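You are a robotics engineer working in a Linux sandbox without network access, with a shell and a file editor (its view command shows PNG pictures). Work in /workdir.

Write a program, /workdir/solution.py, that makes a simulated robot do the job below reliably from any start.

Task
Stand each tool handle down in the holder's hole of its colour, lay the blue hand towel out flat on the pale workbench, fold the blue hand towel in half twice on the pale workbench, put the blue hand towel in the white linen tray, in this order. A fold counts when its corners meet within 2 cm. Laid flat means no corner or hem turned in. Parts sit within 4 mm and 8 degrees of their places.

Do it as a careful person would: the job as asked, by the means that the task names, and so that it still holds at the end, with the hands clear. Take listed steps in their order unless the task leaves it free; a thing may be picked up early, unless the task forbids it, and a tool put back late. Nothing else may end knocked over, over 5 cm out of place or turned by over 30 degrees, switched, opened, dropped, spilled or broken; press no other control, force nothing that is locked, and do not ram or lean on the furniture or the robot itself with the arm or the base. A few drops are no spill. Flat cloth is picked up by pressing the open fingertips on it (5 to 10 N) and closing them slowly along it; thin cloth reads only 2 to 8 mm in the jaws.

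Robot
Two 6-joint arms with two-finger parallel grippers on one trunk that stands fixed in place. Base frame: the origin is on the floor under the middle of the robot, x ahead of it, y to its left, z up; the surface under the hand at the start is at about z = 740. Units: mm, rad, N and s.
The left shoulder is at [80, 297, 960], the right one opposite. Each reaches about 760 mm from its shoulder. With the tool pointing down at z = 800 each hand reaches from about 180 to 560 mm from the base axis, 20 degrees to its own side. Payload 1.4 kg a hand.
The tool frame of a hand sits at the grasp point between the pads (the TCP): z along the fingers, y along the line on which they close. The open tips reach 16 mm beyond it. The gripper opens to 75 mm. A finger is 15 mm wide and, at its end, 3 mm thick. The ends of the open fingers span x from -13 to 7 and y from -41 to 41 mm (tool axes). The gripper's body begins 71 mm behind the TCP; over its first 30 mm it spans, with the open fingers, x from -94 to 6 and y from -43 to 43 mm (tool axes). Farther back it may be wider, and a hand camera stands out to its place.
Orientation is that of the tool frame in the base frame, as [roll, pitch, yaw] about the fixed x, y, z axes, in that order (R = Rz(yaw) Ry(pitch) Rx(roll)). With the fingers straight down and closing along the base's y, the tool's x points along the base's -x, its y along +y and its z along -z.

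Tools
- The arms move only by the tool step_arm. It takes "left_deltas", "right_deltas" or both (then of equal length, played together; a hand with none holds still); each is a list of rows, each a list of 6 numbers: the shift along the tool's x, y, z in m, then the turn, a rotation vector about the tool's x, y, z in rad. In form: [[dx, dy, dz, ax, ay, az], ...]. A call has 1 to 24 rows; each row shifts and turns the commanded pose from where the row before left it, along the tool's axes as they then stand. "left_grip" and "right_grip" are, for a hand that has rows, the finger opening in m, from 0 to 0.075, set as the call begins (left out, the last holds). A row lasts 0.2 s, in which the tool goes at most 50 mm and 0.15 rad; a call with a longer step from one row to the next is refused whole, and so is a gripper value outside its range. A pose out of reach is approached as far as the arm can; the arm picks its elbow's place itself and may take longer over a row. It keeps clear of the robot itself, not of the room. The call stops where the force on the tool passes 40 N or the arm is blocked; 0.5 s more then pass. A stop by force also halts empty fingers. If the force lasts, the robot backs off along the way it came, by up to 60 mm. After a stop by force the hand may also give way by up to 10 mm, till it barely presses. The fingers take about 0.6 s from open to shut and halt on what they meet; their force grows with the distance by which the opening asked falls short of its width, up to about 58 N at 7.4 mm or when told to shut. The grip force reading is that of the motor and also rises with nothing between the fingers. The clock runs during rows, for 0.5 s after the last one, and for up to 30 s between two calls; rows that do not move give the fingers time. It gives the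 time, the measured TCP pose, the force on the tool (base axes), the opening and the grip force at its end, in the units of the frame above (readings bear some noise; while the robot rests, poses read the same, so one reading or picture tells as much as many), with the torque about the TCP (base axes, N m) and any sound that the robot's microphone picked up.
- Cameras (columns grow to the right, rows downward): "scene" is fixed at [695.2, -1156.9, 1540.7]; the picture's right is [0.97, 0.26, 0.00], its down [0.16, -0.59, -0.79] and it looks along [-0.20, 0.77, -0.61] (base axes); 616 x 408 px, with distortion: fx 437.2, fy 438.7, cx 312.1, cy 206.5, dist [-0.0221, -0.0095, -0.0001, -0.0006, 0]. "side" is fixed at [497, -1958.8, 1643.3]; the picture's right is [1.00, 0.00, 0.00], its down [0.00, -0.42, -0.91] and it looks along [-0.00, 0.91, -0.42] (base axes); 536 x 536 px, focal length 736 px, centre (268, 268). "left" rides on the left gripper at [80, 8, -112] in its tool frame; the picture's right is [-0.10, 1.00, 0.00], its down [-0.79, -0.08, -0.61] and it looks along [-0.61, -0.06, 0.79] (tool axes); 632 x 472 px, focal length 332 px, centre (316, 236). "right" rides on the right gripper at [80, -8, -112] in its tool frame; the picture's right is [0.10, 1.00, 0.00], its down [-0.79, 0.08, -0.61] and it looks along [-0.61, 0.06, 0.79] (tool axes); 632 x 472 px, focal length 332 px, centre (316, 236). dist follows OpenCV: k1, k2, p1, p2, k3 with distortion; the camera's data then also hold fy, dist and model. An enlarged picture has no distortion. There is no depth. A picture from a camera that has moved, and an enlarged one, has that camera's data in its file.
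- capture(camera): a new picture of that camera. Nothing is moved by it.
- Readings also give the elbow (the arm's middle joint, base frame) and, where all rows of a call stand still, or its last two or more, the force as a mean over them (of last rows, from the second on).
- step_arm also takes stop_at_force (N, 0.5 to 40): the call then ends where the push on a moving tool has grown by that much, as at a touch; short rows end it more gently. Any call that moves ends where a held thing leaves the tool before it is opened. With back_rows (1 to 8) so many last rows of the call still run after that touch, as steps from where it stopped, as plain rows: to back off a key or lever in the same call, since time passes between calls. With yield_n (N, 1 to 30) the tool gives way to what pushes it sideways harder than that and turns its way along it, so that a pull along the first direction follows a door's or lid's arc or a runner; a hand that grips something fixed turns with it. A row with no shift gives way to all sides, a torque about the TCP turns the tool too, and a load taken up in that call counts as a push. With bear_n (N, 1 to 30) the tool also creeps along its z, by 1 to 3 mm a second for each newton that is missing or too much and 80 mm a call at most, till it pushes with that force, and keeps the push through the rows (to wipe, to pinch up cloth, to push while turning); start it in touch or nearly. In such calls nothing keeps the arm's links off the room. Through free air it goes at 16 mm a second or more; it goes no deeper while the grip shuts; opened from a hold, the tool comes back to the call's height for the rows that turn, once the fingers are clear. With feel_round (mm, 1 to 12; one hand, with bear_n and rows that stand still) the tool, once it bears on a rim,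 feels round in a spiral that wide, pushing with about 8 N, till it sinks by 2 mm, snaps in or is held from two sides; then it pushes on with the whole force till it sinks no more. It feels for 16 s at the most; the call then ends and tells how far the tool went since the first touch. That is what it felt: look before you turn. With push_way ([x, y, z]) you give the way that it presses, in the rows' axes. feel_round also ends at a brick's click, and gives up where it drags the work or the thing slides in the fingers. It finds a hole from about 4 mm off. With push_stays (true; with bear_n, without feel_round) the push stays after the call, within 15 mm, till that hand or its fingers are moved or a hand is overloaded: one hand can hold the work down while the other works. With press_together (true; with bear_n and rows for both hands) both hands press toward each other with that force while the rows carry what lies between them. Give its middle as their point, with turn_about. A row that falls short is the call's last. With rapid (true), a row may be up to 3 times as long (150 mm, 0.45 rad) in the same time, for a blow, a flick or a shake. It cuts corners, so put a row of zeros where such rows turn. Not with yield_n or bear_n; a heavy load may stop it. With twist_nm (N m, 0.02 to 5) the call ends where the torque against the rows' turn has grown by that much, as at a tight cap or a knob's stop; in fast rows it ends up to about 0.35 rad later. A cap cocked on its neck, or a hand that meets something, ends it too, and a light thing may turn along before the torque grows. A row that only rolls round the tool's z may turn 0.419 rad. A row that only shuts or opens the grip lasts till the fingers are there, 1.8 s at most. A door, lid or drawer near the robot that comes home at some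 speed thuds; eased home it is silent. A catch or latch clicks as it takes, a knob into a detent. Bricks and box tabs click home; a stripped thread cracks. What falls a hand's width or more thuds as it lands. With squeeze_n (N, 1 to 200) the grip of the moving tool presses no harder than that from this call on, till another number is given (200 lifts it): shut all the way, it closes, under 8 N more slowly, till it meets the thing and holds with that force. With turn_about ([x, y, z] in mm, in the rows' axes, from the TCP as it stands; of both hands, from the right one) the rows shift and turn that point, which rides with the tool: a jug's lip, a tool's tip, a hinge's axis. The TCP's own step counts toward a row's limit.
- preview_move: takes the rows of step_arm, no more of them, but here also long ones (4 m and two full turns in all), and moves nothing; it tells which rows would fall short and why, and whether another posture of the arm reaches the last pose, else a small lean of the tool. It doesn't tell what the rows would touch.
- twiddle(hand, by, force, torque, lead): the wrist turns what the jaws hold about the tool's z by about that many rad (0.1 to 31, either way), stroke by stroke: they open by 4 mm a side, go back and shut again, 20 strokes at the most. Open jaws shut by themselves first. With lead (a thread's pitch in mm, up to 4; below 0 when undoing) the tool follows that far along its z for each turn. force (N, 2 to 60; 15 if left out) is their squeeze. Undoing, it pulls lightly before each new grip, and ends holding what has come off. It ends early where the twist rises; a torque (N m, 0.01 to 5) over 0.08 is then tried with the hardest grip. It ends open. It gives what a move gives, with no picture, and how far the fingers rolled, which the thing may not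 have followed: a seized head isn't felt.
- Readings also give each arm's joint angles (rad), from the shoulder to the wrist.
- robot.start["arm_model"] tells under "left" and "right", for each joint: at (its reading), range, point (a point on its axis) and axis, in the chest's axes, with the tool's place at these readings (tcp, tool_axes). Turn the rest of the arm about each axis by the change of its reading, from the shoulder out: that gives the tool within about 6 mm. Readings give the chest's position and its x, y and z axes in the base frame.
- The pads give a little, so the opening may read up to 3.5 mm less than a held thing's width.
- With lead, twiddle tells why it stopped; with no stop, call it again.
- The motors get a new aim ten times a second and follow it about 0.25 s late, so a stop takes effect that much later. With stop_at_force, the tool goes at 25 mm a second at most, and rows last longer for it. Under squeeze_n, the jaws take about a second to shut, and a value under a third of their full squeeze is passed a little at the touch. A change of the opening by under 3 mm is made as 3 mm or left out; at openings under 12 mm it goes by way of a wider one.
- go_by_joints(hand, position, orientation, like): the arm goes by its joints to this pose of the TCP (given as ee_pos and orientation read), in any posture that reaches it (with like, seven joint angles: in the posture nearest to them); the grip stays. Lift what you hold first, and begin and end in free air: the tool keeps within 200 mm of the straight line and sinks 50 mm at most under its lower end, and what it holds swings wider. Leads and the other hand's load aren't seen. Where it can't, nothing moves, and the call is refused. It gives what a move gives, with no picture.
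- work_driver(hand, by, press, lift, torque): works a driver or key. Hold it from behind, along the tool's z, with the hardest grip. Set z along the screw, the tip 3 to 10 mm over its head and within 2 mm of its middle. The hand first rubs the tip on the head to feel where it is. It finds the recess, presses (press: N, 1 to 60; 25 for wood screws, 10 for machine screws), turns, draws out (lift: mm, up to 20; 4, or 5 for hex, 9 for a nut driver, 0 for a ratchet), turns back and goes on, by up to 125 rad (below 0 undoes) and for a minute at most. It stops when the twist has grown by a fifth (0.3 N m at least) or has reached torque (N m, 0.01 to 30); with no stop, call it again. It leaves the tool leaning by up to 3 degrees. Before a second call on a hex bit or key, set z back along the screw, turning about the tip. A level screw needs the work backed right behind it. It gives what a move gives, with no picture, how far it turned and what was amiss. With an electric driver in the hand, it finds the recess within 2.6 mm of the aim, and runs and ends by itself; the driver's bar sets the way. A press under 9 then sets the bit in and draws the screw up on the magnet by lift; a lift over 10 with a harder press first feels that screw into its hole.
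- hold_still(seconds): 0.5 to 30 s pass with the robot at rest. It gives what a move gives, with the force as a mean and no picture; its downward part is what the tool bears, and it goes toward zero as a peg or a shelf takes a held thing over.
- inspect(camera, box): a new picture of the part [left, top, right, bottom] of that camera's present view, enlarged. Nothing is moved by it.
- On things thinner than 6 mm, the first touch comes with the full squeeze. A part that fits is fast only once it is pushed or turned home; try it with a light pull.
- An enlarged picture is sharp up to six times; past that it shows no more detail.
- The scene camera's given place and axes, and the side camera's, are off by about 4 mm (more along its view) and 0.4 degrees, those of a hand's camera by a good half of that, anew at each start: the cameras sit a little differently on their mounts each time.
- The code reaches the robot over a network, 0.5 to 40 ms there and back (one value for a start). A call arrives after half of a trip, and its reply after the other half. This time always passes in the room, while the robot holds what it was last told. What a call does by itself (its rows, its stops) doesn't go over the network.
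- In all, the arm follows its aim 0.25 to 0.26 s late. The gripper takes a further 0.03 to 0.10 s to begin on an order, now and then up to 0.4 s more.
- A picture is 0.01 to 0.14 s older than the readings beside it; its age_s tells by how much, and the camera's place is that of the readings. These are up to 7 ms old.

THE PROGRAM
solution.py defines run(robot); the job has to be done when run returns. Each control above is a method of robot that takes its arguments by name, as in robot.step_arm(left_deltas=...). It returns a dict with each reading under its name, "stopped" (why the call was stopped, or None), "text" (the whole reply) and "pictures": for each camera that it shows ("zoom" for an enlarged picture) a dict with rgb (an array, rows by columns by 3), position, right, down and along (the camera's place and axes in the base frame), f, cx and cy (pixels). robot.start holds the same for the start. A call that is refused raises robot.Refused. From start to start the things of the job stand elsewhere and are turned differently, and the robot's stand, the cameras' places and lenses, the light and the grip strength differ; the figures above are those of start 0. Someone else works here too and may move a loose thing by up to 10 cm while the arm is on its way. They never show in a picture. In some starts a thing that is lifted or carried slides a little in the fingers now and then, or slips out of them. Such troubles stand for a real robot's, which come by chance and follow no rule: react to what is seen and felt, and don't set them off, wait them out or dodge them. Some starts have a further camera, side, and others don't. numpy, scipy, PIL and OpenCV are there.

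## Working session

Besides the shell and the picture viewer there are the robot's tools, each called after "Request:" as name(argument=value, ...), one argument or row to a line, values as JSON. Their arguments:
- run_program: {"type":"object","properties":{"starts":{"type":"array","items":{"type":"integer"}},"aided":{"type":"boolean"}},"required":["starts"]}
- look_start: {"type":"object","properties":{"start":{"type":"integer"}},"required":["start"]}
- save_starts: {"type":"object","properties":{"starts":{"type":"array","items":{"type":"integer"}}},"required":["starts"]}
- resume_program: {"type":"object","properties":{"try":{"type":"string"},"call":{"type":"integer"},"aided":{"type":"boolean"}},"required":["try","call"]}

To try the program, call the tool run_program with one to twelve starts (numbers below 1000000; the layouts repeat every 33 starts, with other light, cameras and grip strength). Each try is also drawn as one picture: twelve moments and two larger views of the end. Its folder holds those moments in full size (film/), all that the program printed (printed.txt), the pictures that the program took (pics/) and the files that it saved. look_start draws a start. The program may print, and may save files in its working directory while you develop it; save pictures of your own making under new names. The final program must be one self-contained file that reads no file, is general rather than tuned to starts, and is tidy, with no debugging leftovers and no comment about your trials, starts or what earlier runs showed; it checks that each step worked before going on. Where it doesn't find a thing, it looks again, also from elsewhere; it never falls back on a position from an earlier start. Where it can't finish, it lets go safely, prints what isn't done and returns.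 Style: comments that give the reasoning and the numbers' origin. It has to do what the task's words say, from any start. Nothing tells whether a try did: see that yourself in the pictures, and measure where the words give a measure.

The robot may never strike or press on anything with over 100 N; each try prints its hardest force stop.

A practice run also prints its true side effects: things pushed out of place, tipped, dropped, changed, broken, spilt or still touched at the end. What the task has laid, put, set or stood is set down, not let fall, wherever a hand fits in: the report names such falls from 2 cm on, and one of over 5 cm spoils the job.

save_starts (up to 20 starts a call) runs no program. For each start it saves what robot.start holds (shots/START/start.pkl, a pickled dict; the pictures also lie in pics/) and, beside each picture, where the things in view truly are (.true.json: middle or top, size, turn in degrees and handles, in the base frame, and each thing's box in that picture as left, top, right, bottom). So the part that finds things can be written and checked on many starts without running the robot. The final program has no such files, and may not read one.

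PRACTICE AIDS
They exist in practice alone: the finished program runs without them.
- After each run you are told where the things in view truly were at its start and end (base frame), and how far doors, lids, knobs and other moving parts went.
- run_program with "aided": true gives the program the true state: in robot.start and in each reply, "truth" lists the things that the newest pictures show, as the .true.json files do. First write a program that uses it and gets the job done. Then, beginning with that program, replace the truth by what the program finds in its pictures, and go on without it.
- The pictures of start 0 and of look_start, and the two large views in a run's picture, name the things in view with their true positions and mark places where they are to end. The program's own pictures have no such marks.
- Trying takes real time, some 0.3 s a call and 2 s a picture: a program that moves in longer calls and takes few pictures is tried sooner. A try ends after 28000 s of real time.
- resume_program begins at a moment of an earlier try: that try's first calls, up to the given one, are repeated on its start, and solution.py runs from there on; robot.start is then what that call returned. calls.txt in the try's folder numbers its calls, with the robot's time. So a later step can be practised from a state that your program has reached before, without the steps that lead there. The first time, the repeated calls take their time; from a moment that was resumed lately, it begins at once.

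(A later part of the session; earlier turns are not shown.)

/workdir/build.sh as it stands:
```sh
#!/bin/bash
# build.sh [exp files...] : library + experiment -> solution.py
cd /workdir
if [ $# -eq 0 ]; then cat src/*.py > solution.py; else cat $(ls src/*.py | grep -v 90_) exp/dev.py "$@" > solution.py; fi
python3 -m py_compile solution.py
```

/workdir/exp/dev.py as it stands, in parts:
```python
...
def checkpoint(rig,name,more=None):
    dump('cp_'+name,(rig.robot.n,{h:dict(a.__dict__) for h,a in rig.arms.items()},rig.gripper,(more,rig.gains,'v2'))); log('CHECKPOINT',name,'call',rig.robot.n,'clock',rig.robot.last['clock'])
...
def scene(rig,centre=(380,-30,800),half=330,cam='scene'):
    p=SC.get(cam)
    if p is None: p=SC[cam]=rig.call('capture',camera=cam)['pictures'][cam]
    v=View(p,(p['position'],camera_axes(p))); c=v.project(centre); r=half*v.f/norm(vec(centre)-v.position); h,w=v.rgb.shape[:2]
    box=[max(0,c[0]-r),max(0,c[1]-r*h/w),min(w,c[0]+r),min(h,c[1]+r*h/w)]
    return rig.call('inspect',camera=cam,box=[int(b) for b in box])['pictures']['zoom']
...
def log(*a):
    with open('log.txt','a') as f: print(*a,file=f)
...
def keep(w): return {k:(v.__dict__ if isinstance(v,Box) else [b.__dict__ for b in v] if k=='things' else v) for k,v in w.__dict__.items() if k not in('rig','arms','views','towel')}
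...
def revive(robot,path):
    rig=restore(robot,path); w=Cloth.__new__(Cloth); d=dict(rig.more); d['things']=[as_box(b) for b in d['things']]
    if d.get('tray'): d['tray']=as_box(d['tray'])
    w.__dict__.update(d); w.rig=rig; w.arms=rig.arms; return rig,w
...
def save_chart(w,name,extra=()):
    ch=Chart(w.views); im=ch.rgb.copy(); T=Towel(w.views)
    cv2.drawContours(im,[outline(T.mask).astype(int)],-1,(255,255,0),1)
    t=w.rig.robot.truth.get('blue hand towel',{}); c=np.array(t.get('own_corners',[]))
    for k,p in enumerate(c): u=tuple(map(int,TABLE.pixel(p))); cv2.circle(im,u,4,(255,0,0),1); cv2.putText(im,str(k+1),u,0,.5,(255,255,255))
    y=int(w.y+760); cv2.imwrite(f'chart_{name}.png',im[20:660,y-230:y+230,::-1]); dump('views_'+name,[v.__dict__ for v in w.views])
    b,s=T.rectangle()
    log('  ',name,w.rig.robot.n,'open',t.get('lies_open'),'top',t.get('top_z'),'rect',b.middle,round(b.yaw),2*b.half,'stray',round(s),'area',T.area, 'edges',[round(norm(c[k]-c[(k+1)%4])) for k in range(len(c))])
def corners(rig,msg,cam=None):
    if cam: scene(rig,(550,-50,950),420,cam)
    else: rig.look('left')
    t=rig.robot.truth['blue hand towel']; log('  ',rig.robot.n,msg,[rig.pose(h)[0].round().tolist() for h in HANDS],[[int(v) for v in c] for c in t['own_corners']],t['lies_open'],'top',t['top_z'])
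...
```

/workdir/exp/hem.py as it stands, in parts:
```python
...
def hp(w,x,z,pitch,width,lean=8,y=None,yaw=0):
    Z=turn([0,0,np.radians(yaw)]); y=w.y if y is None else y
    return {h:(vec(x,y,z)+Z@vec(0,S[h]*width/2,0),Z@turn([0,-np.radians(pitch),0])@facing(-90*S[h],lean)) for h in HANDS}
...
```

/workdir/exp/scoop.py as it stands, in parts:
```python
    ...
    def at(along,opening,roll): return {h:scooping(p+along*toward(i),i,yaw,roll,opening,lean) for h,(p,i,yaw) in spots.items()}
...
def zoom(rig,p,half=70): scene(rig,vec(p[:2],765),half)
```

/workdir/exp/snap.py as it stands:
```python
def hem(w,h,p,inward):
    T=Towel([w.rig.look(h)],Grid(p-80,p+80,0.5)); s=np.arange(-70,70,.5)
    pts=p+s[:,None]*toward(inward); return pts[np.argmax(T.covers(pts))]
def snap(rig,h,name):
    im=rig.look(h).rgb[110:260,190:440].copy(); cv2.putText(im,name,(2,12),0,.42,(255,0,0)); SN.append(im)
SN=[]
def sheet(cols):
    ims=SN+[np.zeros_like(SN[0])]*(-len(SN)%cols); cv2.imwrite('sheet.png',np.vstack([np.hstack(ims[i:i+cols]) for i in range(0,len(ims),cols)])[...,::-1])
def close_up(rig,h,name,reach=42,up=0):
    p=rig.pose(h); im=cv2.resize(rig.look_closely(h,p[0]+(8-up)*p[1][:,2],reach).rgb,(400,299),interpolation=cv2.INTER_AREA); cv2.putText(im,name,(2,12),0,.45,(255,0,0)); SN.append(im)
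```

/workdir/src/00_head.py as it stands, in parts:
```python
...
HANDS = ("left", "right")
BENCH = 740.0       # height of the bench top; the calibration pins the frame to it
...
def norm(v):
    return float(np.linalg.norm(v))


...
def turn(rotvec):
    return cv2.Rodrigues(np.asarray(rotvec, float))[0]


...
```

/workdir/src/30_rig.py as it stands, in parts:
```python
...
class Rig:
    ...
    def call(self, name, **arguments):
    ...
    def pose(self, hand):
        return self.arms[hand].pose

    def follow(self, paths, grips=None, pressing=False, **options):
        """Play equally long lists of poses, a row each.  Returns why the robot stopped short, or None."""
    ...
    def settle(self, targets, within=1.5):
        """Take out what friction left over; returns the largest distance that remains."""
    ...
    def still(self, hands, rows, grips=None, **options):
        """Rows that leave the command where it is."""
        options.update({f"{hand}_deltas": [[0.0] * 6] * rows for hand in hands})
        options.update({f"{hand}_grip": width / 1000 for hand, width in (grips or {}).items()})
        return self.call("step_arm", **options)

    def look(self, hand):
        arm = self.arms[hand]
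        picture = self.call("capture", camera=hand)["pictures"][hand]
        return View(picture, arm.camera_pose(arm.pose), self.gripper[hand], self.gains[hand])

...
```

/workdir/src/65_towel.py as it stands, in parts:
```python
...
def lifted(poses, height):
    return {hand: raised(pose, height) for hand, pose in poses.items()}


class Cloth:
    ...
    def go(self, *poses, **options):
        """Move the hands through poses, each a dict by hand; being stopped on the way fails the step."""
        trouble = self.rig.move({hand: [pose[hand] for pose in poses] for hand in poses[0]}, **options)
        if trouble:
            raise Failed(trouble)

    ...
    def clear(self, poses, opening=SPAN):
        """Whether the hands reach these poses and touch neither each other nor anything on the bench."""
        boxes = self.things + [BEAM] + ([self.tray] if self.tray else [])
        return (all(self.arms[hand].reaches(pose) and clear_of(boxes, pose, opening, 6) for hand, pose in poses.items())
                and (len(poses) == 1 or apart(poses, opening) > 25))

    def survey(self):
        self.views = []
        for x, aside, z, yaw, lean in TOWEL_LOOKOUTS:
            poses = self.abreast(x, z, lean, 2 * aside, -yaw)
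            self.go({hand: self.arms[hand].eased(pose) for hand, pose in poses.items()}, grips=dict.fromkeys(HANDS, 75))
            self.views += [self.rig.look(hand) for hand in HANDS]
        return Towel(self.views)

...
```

View /tmp/m.png

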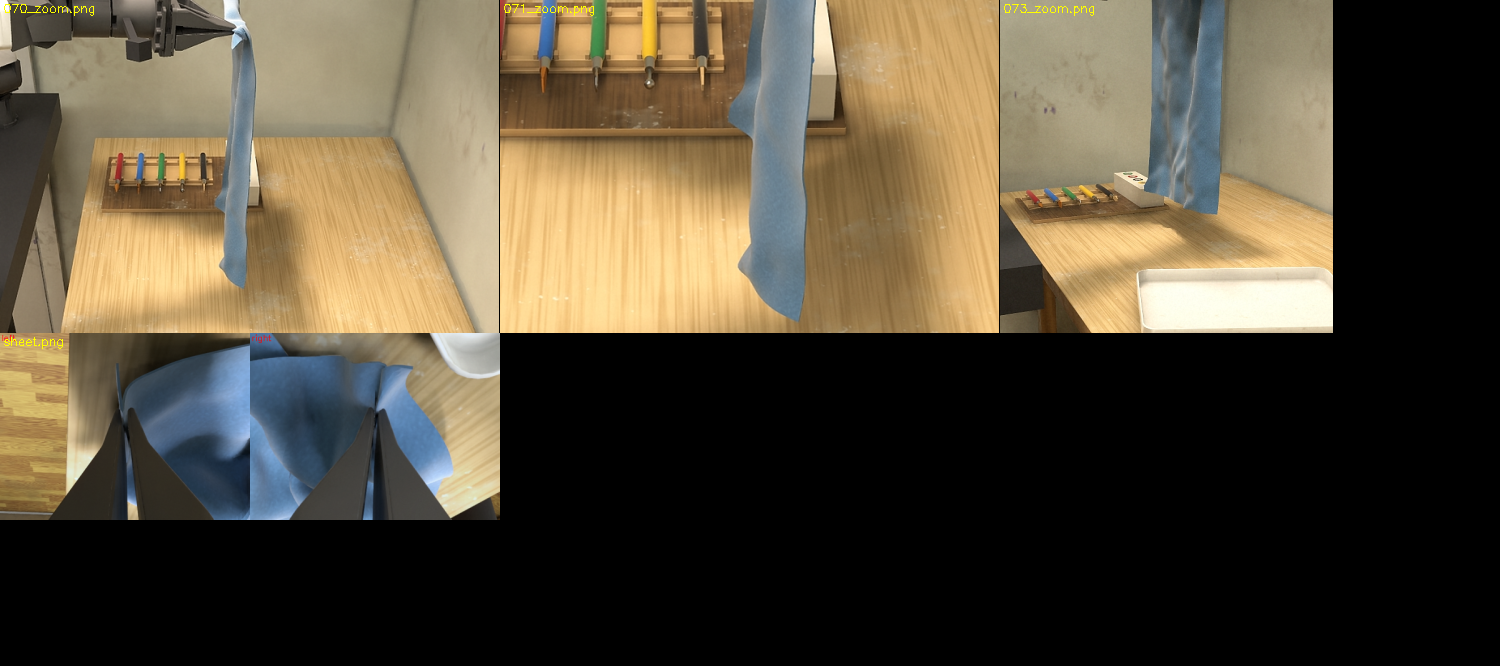

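```bash
cd /workdir; cat >> exp/hem.py <<'P'
def taut(length,mu=0.6,shares=(0.02,0.05,0.11,0.22,0.35,0.5,0.65,0.8)):
    out=[]
    for k in shares:
        s=k*length; a=mu*s; out.append((s+a*np.arcsinh((length-s)/a),np.hypot(a,length-s)-a))
    return out
def finish(w,at,near,release=(25,25),name='a'):
    rig=w.rig
    P={h:at(near,BENCH+16+r,0)[h] for h,r in zip(HANDS,release)}
    w.go(P,speed=70); rig.settle(P,2); corners(rig,'down'); [close_up(rig,h,'down') for h in HANDS]; checkpoint(rig,'down',keep(w))
    rig.still(HANDS,4,grips=dict.fromkeys(HANDS,50))
    w.go(lifted(P,60),speed=80); corners(rig,'free'); [close_up(rig,h,'free',60,-60) for h in HANDS]; sheet(4)
    T=w.survey(); save_chart(w,name); checkpoint(rig,name,keep(w))
P
cat > exp/t39.py <<'P'
def main(robot):
    rig,w=revive(robot,'069_start198/cp_hang'); at=lambda x,z,p:hp(w,x,z,p,w.width)
    far=max(x for x in range(600,760,5) if w.clear(at(x+5,1188,97),0)); near=w.edge+38; L=425
    w.go(at(far-40,1215,95),at(far,1188,97),speed=110); rig.call('hold_still',seconds=1); corners(rig,'hang')
    spare=far+16-L-near; pts=[]
    for k,(dx,z) in enumerate(taut(L)):
        p=97*min(1,max(0,(z-40)/340)); pts.append(at(far+16-dx-spare*min(1,(k+1)/3)-16*np.sin(np.radians(p)),BENCH+max(z,25)+16*np.cos(np.radians(p))+8*(p/97),p))
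    log(far,spare,[(p['left'][0][[0,2]].round().tolist(),w.clear(p,0)) for p in pts])
    w.go(*pts[:3],speed=110); corners(rig,'touch'); scene(rig,(650,w.y,820),200)
    w.go(*pts[3:-1],speed=130); scene(rig,(600,w.y,780),200)
    finish(w,at,near)
P
./build.sh exp/scoop.py exp/snap.py exp/flat.py exp/hem.py exp/t39.py
cat > v2.sh <<'P'
#!/bin/bash
# v2.sh : log, scene zooms, charts and sheet of the newest run
d=$(ls -d /workdir/runs/* | tail -1); cd $d; cat log.txt; rm -f /tmp/m.png
python3 - <<'Q'
import glob,json,cv2,numpy as np
ims=[]
for f in sorted(glob.glob('pics/*zoom.png')):
    j=json.load(open(f[:-3]+'json'))
    if abs(j['position'][1])>700: ims.append(cv2.imread(f))
ims+=[cv2.imread(f) for f in sorted(glob.glob('chart*.png'))]
H=330; ims=[cv2.resize(i,(int(i.shape[1]*H/i.shape[0]),H),interpolation=cv2.INTER_AREA) if i.shape[0]<i.shape[1] else cv2.resize(cv2.rotate(i,cv2.ROTATE_90_COUNTERCLOCKWISE),(int(i.shape[0]*H/i.shape[1]),H),interpolation=cv2.INTER_AREA) for i in ims]
rows=[[]]
for i in ims:
    if sum(k.shape[1] for k in rows[-1])+i.shape[1]>1500: rows.append([])
    rows[-1].append(i)
rows=[np.hstack(r) for r in rows if r]
for f in glob.glob('sheet*.png'):
    b=cv2.imread(f); s=min(1,1200/b.shape[1]); rows.append(cv2.resize(b,None,fx=s,fy=s,interpolation=cv2.INTER_AREA))
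W=max(r.shape[1] for r in rows); cv2.imwrite('/tmp/m.png',np.vstack([np.pad(r,((0,0),(0,W-r.shape[1]),(0,0))) for r in rows]))
Q
P
chmod +x v2.sh
```

```text
(no output)
```

Request:
resume_program(
  try="069_start198",
  call=62,
  aided=true,
)

```text
start 198: the program ran to its end; ended at 113 s after 31 calls; force stops 0; side effects: none; picture: runs/070_start198/film.png
truly, at the start (base frame, mm): clay tool holder middle [562.0, 240.0, 771.0], turned -90.0 degrees; red round brush middle [302.0, 245.0, 767.0], turned 135.0 degrees; blue flat brush middle [347.0, 246.0, 767.0], turned 135.0 degrees; green loop tool middle [392.0, 243.0, 767.0], turned 134.0 degrees; yellow ball tool middle [437.0, 245.0, 767.0], turned 139.0 degrees; black paddle tool middle [482.0, 244.0, 767.0], turned 137.0 degrees; blue hand towel middle [421.0, -159.0, 757.0], its own corners [[488.0, -135.0, 741.0], [516.0, -221.0, 789.0], [389.0, -273.0, 741.0], [226.0, -81.0, 734.0]], 35% lying open; pale workbench top [582.0, -150.0, 740.0], turned -90.0 degrees; kit tray top [469.0, -439.0, 744.0], turned -109.0 degrees; tool rest middle [392.0, 274.0, 757.0], turned -90.0 degrees; tool board middle [437.0, 240.0, 744.0], turned -90.0 degrees
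truly, at the end (base frame, mm): clay tool holder middle [562.0, 240.0, 771.0], turned -90.0 degrees; red round brush middle [302.0, 245.0, 767.0], turned 135.0 degrees; blue flat brush middle [347.0, 246.0, 767.0], turned 135.0 degrees; green loop tool middle [392.0, 243.0, 767.0], turned 134.0 degrees; yellow ball tool middle [437.0, 245.0, 767.0], turned 139.0 degrees; black paddle tool middle [482.0, 244.0, 767.0], turned 137.0 degrees; blue hand towel middle [432.0, -71.0, 743.0], its own corners [[621.0, 78.0, 741.0], [663.0, -201.0, 741.0], [250.0, -213.0, 748.0], [267.0, 77.0, 743.0]], 82% lying open; pale workbench top [582.0, -150.0, 740.0], turned -90.0 degrees; kit tray top [469.0, -439.0, 744.0], turned -109.0 degrees; tool board middle [437.0, 240.0, 744.0], turned -90.0 degrees; tool rest middle [392.0, 274.0, 757.0], turned -90.0 degrees; white linen tray middle [469.0, -439.0, 755.0], turned -109.0 degrees
```

```bash
cd /workdir; ./v2.sh
```

```text
   66 hang [[730.0, 62.0, 1186.0], [732.0, -198.0, 1188.0]] [[748, 44, 775], [790, -214, 789], [760, -216, 1174], [770, 81, 1175]] 0.08 top 1200.0
730 65.5 [([674.0, 1157.0], np.True_), ([612.0, 1137.0], np.True_), ([525.0, 1099.0], np.True_), ([433.0, 1032.0], np.True_), ([355.0, 956.0], np.True_), ([298.0, 877.0], np.True_), ([269.0, 813.0], np.True_), ([258.0, 781.0], np.True_)]
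   69 touch [[531.0, 61.0, 1099.0], [528.0, -195.0, 1098.0]] [[613, 67, 741], [663, -201, 741], [555, -216, 1082], [572, 80, 1084]] 0.22 top 1106.0
   77 down [[256.0, 56.0, 781.0], [255.0, -193.0, 781.0]] [[621, 78, 741], [663, -201, 741], [258, -218, 760], [264, 78, 747]] 0.81 top 775.0
CHECKPOINT down call 79 clock 103.7
   82 free [[257.0, 56.0, 841.0], [256.0, -195.0, 843.0]] [[621, 78, 741], [663, -201, 741], [250, -213, 748], [267, 77, 743]] 0.82 top 769.0
   a 93 open 0.82 top 769.0 rect [439.4 -78.4] 1 [404.1 285.7] stray 19 area 113751.0 edges [282, 413, 291, 354]
CHECKPOINT a call 93 clock 113.2
```

View /tmp/m.png

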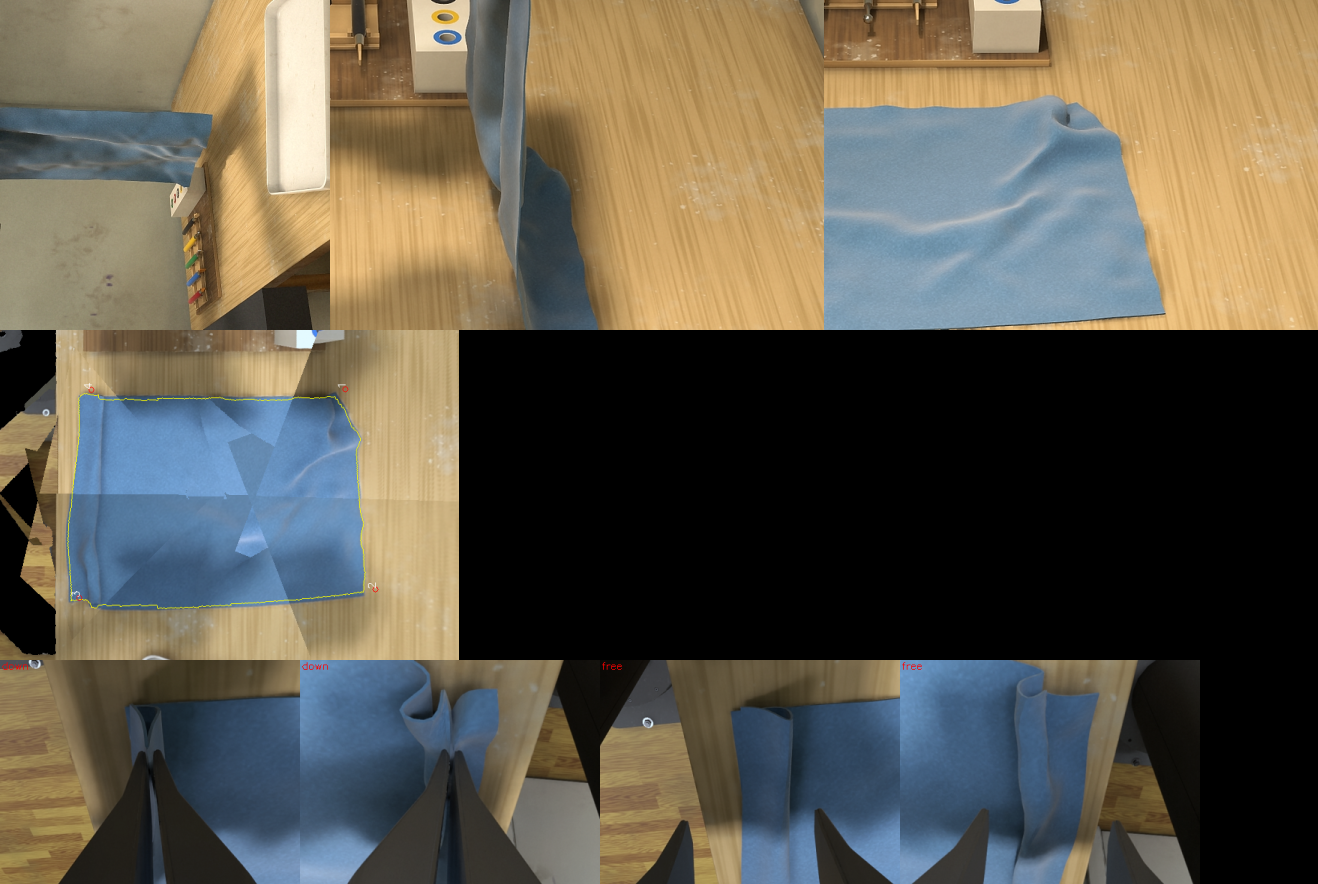

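```bash
cd /workdir; cat > exp/t40.py <<'P'
def main(robot):
    rig,w=revive(robot,'069_start198/cp_hang')
    def at(width,pitch,rl,rr,lean=8,z=1225):
        P=hp(w,480,z,pitch,width,lean); return {h:(P[h][0],P[h][1]@turn([0,0,np.radians(r)])) for h,r in zip(HANDS,(rl,rr))}
    for a in [(252,85,0,0),(252,85,0,30),(264,85,0,30),(276,85,0,30),(264,85,0,-20),(264,85,20,30),(264,85,-20,30),(264,65,0,30),(264,100,0,30),(264,85,0,30,30),(264,85,0,30,-15)]:
        P=at(*a)
        if not w.clear(P,0): log(a,'no'); continue
        try: w.go(P,speed=80)
        except Failed as e: log(a,e); continue
        rig.call('hold_still',seconds=1.5); rig.look('left'); c=np.array(rig.robot.truth['blue hand towel']['own_corners'])
        log(a,round(norm(rig.pose('left')[0]-rig.pose('right')[0])),[w.arms[h].force[1] for h in HANDS],[w.arms[h].opening for h in HANDS],c.astype(int).tolist(),'bottom',round(norm(c[0]-c[1])))
P
./build.sh exp/scoop.py exp/snap.py exp/flat.py exp/hem.py exp/t40.py
```

```text
(no output)
```

Request:
resume_program(
  try="069_start198",
  call=62,
  aided=true,
)

```text
start 198: the program ran to its end; ended at 118 s after 30 calls; force stops 0; side effects: kit towel is still touched; picture: runs/071_start198/film.png
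truly, at the start (base frame, mm): clay tool holder middle [562.0, 240.0, 771.0], turned -90.0 degrees; red round brush middle [302.0, 245.0, 767.0], turned 135.0 degrees; blue flat brush middle [347.0, 246.0, 767.0], turned 135.0 degrees; green loop tool middle [392.0, 243.0, 767.0], turned 134.0 degrees; yellow ball tool middle [437.0, 245.0, 767.0], turned 139.0 degrees; black paddle tool middle [482.0, 244.0, 767.0], turned 137.0 degrees; blue hand towel middle [421.0, -159.0, 757.0], its own corners [[488.0, -135.0, 741.0], [516.0, -221.0, 789.0], [389.0, -273.0, 741.0], [226.0, -81.0, 734.0]], 35% lying open; pale workbench top [582.0, -150.0, 740.0], turned -90.0 degrees; kit tray top [469.0, -439.0, 744.0], turned -109.0 degrees; tool rest middle [392.0, 274.0, 757.0], turned -90.0 degrees; tool board middle [437.0, 240.0, 744.0], turned -90.0 degrees
truly, at the end (base frame, mm): clay tool holder middle [562.0, 240.0, 771.0], turned -90.0 degrees; red round brush middle [302.0, 245.0, 767.0], turned 135.0 degrees; blue flat brush middle [347.0, 246.0, 767.0], turned 135.0 degrees; green loop tool middle [392.0, 243.0, 767.0], turned 134.0 degrees; yellow ball tool middle [437.0, 245.0, 767.0], turned 139.0 degrees; black paddle tool middle [482.0, 244.0, 767.0], turned 137.0 degrees; blue hand towel middle [511.0, -86.0, 1050.0], its own corners [[500.0, 23.0, 810.0], [523.0, -198.0, 831.0], [507.0, -211.0, 1197.0], [522.0, 70.0, 1211.0]], 10% lying open; pale workbench top [582.0, -150.0, 740.0], turned -90.0 degrees; kit tray top [469.0, -439.0, 744.0], turned -109.0 degrees
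```

```bash
cd /workdir; cat $(ls -d runs/* | tail -1)/log.txt | sed 's/np.float64//g'
```

```text
(252, 85, 0, 0) 255 [(-0.55), (0.69)] [2.6, 1.9] [[500, 50, 808], [540, -212, 816], [506, -218, 1207], [522, 79, 1209]] bottom 265
(252, 85, 0, 30) 253 [(1.07), (1.65)] [2.6, 1.9] [[503, 32, 812], [543, -208, 829], [502, -212, 1196], [523, 77, 1213]] bottom 244
(264, 85, 0, 30) 253 [(-5.69), (4.61)] [2.6, 1.9] [[503, 28, 809], [543, -208, 828], [503, -212, 1196], [522, 78, 1209]] bottom 240
(276, 85, 0, 30) 256 [(-7.03), (6.25)] [2.6, 1.9] [[502, 31, 807], [543, -197, 825], [502, -211, 1192], [521, 80, 1206]] bottom 232
(264, 85, 0, -20) 259 [(-1.8), (4.3)] [2.6, 1.9] [[502, 46, 811], [545, -219, 823], [507, -218, 1215], [524, 79, 1211]] bottom 269
(264, 85, 20, 30) 256 [(-5.42), (3.89)] [2.7, 1.9] [[499, 43, 814], [544, -197, 825], [505, -208, 1190], [525, 79, 1220]] bottom 244
(264, 85, -20, 30) 257 [(-2.62), (4.97)] [2.6, 1.9] [[503, 15, 806], [545, -200, 831], [504, -211, 1195], [523, 73, 1202]] bottom 220
(264, 65, 0, 30) 260 [(-2.56), (4.41)] [2.6, 1.9] [[501, 22, 800], [550, -206, 820], [497, -213, 1193], [516, 76, 1201]] bottom 234
(264, 100, 0, 30) 262 [(-3.94), (3.28)] [2.6, 1.9] [[499, 33, 817], [548, -208, 831], [513, -213, 1195], [519, 77, 1215]] bottom 246
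(264, 85, 0, 30, 30) 266 [(-5.58), (5.15)] [2.6, 1.9] [[500, 23, 810], [523, -198, 831], [507, -211, 1197], [522, 70, 1211]] bottom 223
(264, 85, 0, 30, -15) no
```

```bash
cd /workdir; sed -i 's/for a in \[.*\]:/for a in [(254,85,0,-20),(254,85,20,-20),(254,85,40,-40),(246,85,40,-40),(238,85,40,-40),(246,85,20,-60),(246,85,0,-40),(246,70,20,-40),(246,100,20,-40)]:/' exp/t40.py
./build.sh exp/scoop.py exp/snap.py exp/flat.py exp/hem.py exp/t40.py
```

```text
(no output)
```

Request:
resume_program(
  try="069_start198",
  call=62,
  aided=true,
)

```text
start 198: the program ran to its end; ended at 90 s after 6 calls; force stops 0; side effects: kit towel is still touched; picture: runs/072_start198/film.png
truly, at the start (base frame, mm): clay tool holder middle [562.0, 240.0, 771.0], turned -90.0 degrees; red round brush middle [302.0, 245.0, 767.0], turned 135.0 degrees; blue flat brush middle [347.0, 246.0, 767.0], turned 135.0 degrees; green loop tool middle [392.0, 243.0, 767.0], turned 134.0 degrees; yellow ball tool middle [437.0, 245.0, 767.0], turned 139.0 degrees; black paddle tool middle [482.0, 244.0, 767.0], turned 137.0 degrees; blue hand towel middle [421.0, -159.0, 757.0], its own corners [[488.0, -135.0, 741.0], [516.0, -221.0, 789.0], [389.0, -273.0, 741.0], [226.0, -81.0, 734.0]], 35% lying open; pale workbench top [582.0, -150.0, 740.0], turned -90.0 degrees; kit tray top [469.0, -439.0, 744.0], turned -109.0 degrees; tool rest middle [392.0, 274.0, 757.0], turned -90.0 degrees; tool board middle [437.0, 240.0, 744.0], turned -90.0 degrees
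truly, at the end (base frame, mm): clay tool holder middle [562.0, 240.0, 771.0], turned -90.0 degrees; red round brush middle [302.0, 245.0, 767.0], turned 135.0 degrees; blue flat brush middle [347.0, 246.0, 767.0], turned 135.0 degrees; green loop tool middle [392.0, 243.0, 767.0], turned 134.0 degrees; yellow ball tool middle [437.0, 245.0, 767.0], turned 139.0 degrees; black paddle tool middle [482.0, 244.0, 767.0], turned 137.0 degrees; blue hand towel middle [525.0, -74.0, 1043.0], its own corners [[497.0, 56.0, 813.0], [543.0, -213.0, 818.0], [507.0, -219.0, 1216.0], [525.0, 77.0, 1220.0]], 8% lying open; pale workbench top [582.0, -150.0, 740.0], turned -90.0 degrees; kit tray top [469.0, -439.0, 744.0], turned -109.0 degrees
```

```bash
cd /workdir; cat $(ls -d runs/* | tail -1)/log.txt | sed 's/np.float64//g'
```

```text
(254, 85, 0, -20) 254 [(-1.11), (0.9)] [2.6, 1.9] [[501, 45, 804], [542, -223, 816], [506, -219, 1216], [521, 77, 1204]] bottom 271
(254, 85, 20, -20) 254 [(-4.0), (0.2)] [2.7, 1.9] [[497, 56, 813], [543, -213, 818], [507, -219, 1216], [525, 77, 1220]] bottom 273
(254, 85, 40, -40) no
(246, 85, 40, -40) no
(238, 85, 40, -40) no
(246, 85, 20, -60) no
(246, 85, 0, -40) no
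(246, 70, 20, -40) no
(246, 100, 20, -40) no
```

```bash
cd /workdir; cat > exp/t39.py <<'P'
def main(robot):
    rig,w=revive(robot,'069_start198/cp_hang'); at=lambda x,z,p:hp(w,x,z,p,w.width)
    far=max(x for x in range(600,760,5) if w.clear(at(x+5,1188,97),0)); near=w.edge+38
    def see(n,x): corners(rig,n); scene(rig,(x,w.y,790),170)
    w.go(at(far-40,1215,95),at(far,1180,97),speed=110)
    w.go(at(far-60,1155,95),at(far-330,1110,80),speed=190); see('drag',far-250)
    w.go(at(far-380,1135,80),speed=100); see('up',far-310)
    w.go(at(far,1135,97),speed=100); see('push',far+30)
    w.go(at(far-140,1010,65),at(near+110,830,15),at(near+65,781,0),speed=130); see('laid',far-60)
    finish(w,at,near,(25,12))
P
./build.sh exp/scoop.py exp/snap.py exp/flat.py exp/hem.py exp/t39.py; sed -i "s/if abs(j\['position'\]\[1\])>700/if 700<abs(j['position'][1])<1700/" v2.sh
```

```text
(no output)
```

Request:
resume_program(
  try="069_start198",
  call=62,
  aided=true,
)

```text
start 198: the program ran to its end; ended at 125 s after 38 calls; force stops 0; side effects: none; picture: runs/073_start198/film.png
truly, at the start (base frame, mm): clay tool holder middle [562.0, 240.0, 771.0], turned -90.0 degrees; red round brush middle [302.0, 245.0, 767.0], turned 135.0 degrees; blue flat brush middle [347.0, 246.0, 767.0], turned 135.0 degrees; green loop tool middle [392.0, 243.0, 767.0], turned 134.0 degrees; yellow ball tool middle [437.0, 245.0, 767.0], turned 139.0 degrees; black paddle tool middle [482.0, 244.0, 767.0], turned 137.0 degrees; blue hand towel middle [421.0, -159.0, 757.0], its own corners [[488.0, -135.0, 741.0], [516.0, -221.0, 789.0], [389.0, -273.0, 741.0], [226.0, -81.0, 734.0]], 35% lying open; pale workbench top [582.0, -150.0, 740.0],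 turned -90.0 degrees; kit tray top [469.0, -439.0, 744.0], turned -109.0 degrees; tool rest middle [392.0, 274.0, 757.0], turned -90.0 degrees; tool board middle [437.0, 240.0, 744.0], turned -90.0 degrees
truly, at the end (base frame, mm): clay tool holder middle [562.0, 240.0, 771.0], turned -90.0 degrees; red round brush middle [302.0, 245.0, 767.0], turned 135.0 degrees; blue flat brush middle [347.0, 246.0, 767.0], turned 135.0 degrees; green loop tool middle [392.0, 243.0, 767.0], turned 134.0 degrees; yellow ball tool middle [437.0, 245.0, 767.0], turned 139.0 degrees; black paddle tool middle [482.0, 244.0, 767.0], turned 137.0 degrees; blue hand towel middle [457.0, -76.0, 742.0], its own corners [[641.0, 67.0, 741.0], [627.0, -225.0, 741.0], [246.0, -208.0, 741.0], [258.0, 76.0, 741.0]], 86% lying open; pale workbench top [582.0, -150.0, 740.0], turned -90.0 degrees; kit tray top [469.0, -439.0, 744.0], turned -109.0 degrees; tool board middle [437.0, 240.0, 744.0], turned -90.0 degrees; tool rest middle [392.0, 274.0, 757.0], turned -90.0 degrees; white linen tray middle [469.0, -439.0, 755.0], turned -109.0 degrees
```

```bash
cd /workdir; ./v2.sh
```

```text
   67 drag [[406.0, 60.0, 1112.0], [401.0, -191.0, 1107.0]] [[532, 65, 741], [512, -223, 741], [427, -216, 1090], [444, 80, 1093]] 0.21 top 1113.0
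   71 up [[350.0, 57.0, 1134.0], [348.0, -192.0, 1126.0]] [[477, 68, 741], [458, -220, 741], [373, -218, 1108], [390, 78, 1116]] 0.22 top 1131.0
   75 push [[725.0, 59.0, 1132.0], [727.0, -202.0, 1126.0]] [[715, 70, 741], [728, -221, 741], [755, -219, 1112], [765, 78, 1120]] 0.14 top 1138.0
   79 laid [[328.0, 57.0, 783.0], [333.0, -192.0, 780.0]] [[695, 63, 741], [702, -224, 741], [335, -216, 761], [336, 78, 750]] 0.83 top 776.0
   84 down [[256.0, 56.0, 780.0], [256.0, -193.0, 768.0]] [[641, 67, 741], [627, -225, 741], [256, -210, 743], [264, 76, 747]] 0.84 top 773.0
CHECKPOINT down call 86 clock 115.6
   89 free [[258.0, 58.0, 842.0], [253.0, -196.0, 829.0]] [[641, 67, 741], [627, -225, 741], [246, -208, 741], [258, 76, 741]] 0.86 top 766.0
   a 100 open 0.86 top 766.0 rect [445.5 -82.3] -2 [408.4 290.4] stray 16 area 119379.0 edges [292, 381, 284, 383]
CHECKPOINT a call 100 clock 125.4
```

View /tmp/m.png

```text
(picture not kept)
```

```bash
cd /workdir; cat > exp/t39.py <<'P'
def main(robot):
    rig,w=revive(robot,'069_start198/cp_hang'); at=lambda x,z,p:hp(w,x,z,p,w.width)
    far=max(x for x in range(600,760,5) if w.clear(at(x+5,1180,100),0)); near=w.edge+45
    def see(n,x): corners(rig,n); scene(rig,(x,w.y,790),170)
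    w.go(at(far-40,1215,95),at(far,1180,100),speed=110)
    w.go(at(far-60,1155,95),at(far-280,1115,80),at(far-380,1150,80),at(far-430,1200,80),speed=190); rig.call('hold_still',seconds=2); see('off',far-400)
    w.go(at(far-40,1200,95),at(far,1175,100),speed=110); see('far',far+30); checkpoint(rig,'far',keep(w))
    w.go(at(far-100,1135,90),at(far-200,1040,65),speed=190); see('foot',far-50)
    w.go(at(near+60,835,15),at(near,781,0),speed=130); see('laid',far-60)
P
./build.sh exp/scoop.py exp/snap.py exp/flat.py exp/hem.py exp/t39.py
```

```text
(no output)
```

Request:
resume_program(
  try="069_start198",
  call=62,
  aided=true,
)

```text
start 198: the program ran to its end; ended at 115 s after 19 calls; force stops 0; side effects: kit towel is still touched; picture: runs/074_start198/film.png
truly, at the start (base frame, mm): clay tool holder middle [562.0, 240.0, 771.0], turned -90.0 degrees; red round brush middle [302.0, 245.0, 767.0], turned 135.0 degrees; blue flat brush middle [347.0, 246.0, 767.0], turned 135.0 degrees; green loop tool middle [392.0, 243.0, 767.0], turned 134.0 degrees; yellow ball tool middle [437.0, 245.0, 767.0], turned 139.0 degrees; black paddle tool middle [482.0, 244.0, 767.0], turned 137.0 degrees; blue hand towel middle [421.0, -159.0, 757.0], its own corners [[488.0, -135.0, 741.0], [516.0, -221.0, 789.0], [389.0, -273.0, 741.0], [226.0, -81.0, 734.0]], 35% lying open; pale workbench top [582.0, -150.0, 740.0], turned -90.0 degrees; kit tray top [469.0, -439.0, 744.0], turned -109.0 degrees; tool rest middle [392.0, 274.0, 757.0], turned -90.0 degrees; tool board middle [437.0, 240.0, 744.0], turned -90.0 degrees
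truly, at the end (base frame, mm): clay tool holder middle [562.0, 240.0, 771.0], turned -90.0 degrees; red round brush middle [302.0, 245.0, 767.0], turned 135.0 degrees; blue flat brush middle [347.0, 246.0, 767.0], turned 135.0 degrees; green loop tool middle [392.0, 243.0, 767.0], turned 134.0 degrees; yellow ball tool middle [437.0, 245.0, 767.0], turned 139.0 degrees; black paddle tool middle [482.0, 244.0, 767.0], turned 137.0 degrees; blue hand towel middle [463.0, -70.0, 746.0], its own corners [[670.0, 82.0, 741.0], [694.0, -204.0, 741.0], [264.0, -218.0, 762.0], [275.0, 76.0, 748.0]], 84% lying open; pale workbench top [582.0, -150.0, 740.0], turned -90.0 degrees; kit tray top [469.0, -439.0, 744.0], turned -109.0 degrees; tool rest middle [392.0, 274.0, 757.0], turned -90.0 degrees; tool board middle [437.0, 240.0, 744.0], turned -90.0 degrees; white linen tray middle [469.0, -439.0, 755.0], turned -109.0 degrees
```

```bash
cd /workdir; ./v2.sh
```

```text
   68 off [[320.0, 55.0, 1208.0], [307.0, -189.0, 1198.0]] [[330, 64, 790], [360, -202, 788], [333, -217, 1180], [359, 77, 1192]] 0.08 top 1206.0
   73 far [[735.0, 55.0, 1169.0], [738.0, -203.0, 1167.0]] [[752, 48, 759], [803, -214, 767], [767, -221, 1154], [776, 75, 1158]] 0.08 top 1179.0
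CHECKPOINT far call 74 clock 106.5
   77 foot [[544.0, 58.0, 1046.0], [546.0, -198.0, 1040.0]] [[660, 85, 741], [729, -172, 741], [569, -219, 1021], [581, 77, 1023]] 0.3 top 1042.0
   80 laid [[267.0, 55.0, 781.0], [262.0, -193.0, 782.0]] [[670, 82, 741], [694, -204, 741], [264, -218, 762], [275, 76, 748]] 0.84 top 776.0
```

View /tmp/m.png

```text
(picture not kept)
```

```bash
cd /workdir; cat > exp/t39.py <<'P'
def main(robot):
    rig,w=revive(robot,'069_start198/cp_hang'); at=lambda x,z,p:hp(w,x,z,p,w.width)
    far=700; z0=1160; near=w.edge+45
    def see(n,x): corners(rig,n); scene(rig,(x,w.y,790),170)
    w.go(at(far-195,z0+25,95),speed=80); rig.call('hold_still',seconds=2.5)
    rows=[(-130,25,95),(-65,25,95),(0,25,95),(0,10,95),(-8,-28,92),(-45,-50,88),(-90,-72,84),(-135,-100,78),(-175,-135,70)]
    P=[at(far+dx,z0+dz,p) for dx,dz,p in rows]
    log(rig.follow({h:[p[h] for p in P] for h in HANDS},rapid=True)); see('foot',far-20)
    w.go(at(near+70,835,15),at(near+30,790,5),at(near,781,0),speed=130); see('laid',far-60)
P
./build.sh exp/scoop.py exp/snap.py exp/flat.py exp/hem.py exp/t39.py
```

```text
(no output)
```

Request:
resume_program(
  try="069_start198",
  call=62,
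  aided=true,
)

```text
start 198: the program ran to its end; ended at 94 s after 9 calls; force stops 0; side effects: kit towel is still touched; picture: runs/075_start198/film.png
truly, at the start (base frame, mm): clay tool holder middle [562.0, 240.0, 771.0], turned -90.0 degrees; red round brush middle [302.0, 245.0, 767.0], turned 135.0 degrees; blue flat brush middle [347.0, 246.0, 767.0], turned 135.0 degrees; green loop tool middle [392.0, 243.0, 767.0], turned 134.0 degrees; yellow ball tool middle [437.0, 245.0, 767.0], turned 139.0 degrees; black paddle tool middle [482.0, 244.0, 767.0], turned 137.0 degrees; blue hand towel middle [421.0, -159.0, 757.0], its own corners [[488.0, -135.0, 741.0], [516.0, -221.0, 789.0], [389.0, -273.0, 741.0], [226.0, -81.0, 734.0]], 35% lying open; pale workbench top [582.0, -150.0, 740.0], turned -90.0 degrees; kit tray top [469.0, -439.0, 744.0], turned -109.0 degrees; tool rest middle [392.0, 274.0, 757.0], turned -90.0 degrees; tool board middle [437.0, 240.0, 744.0], turned -90.0 degrees
truly, at the end (base frame, mm): clay tool holder middle [562.0, 240.0, 771.0], turned -90.0 degrees; red round brush middle [302.0, 245.0, 767.0], turned 135.0 degrees; blue flat brush middle [347.0, 246.0, 767.0], turned 135.0 degrees; green loop tool middle [392.0, 243.0, 767.0], turned 134.0 degrees; yellow ball tool middle [437.0, 245.0, 767.0], turned 139.0 degrees; black paddle tool middle [482.0, 244.0, 767.0], turned 137.0 degrees; blue hand towel middle [469.0, -80.0, 745.0], its own corners [[710.0, 57.0, 741.0], [694.0, -236.0, 741.0], [267.0, -219.0, 762.0], [273.0, 75.0, 750.0]], 90% lying open; pale workbench top [582.0, -150.0, 740.0], turned -90.0 degrees; kit tray top [469.0, -439.0, 744.0], turned -109.0 degrees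; tool rest middle [392.0, 274.0, 757.0], turned -90.0 degrees; tool board middle [437.0, 240.0, 744.0], turned -90.0 degrees; white linen tray middle [469.0, -439.0, 755.0], turned -109.0 degrees
```

```bash
cd /workdir; ./v2.sh
```

```text
None
   66 foot [[530.0, 61.0, 1027.0], [528.0, -196.0, 1031.0]] [[788, 49, 741], [753, -241, 741], [552, -217, 1011], [566, 80, 1004]] 0.47 top 1032.0
   70 laid [[265.0, 53.0, 784.0], [266.0, -194.0, 781.0]] [[710, 57, 741], [694, -236, 741], [267, -219, 762], [273, 75, 750]] 0.9 top 777.0
```

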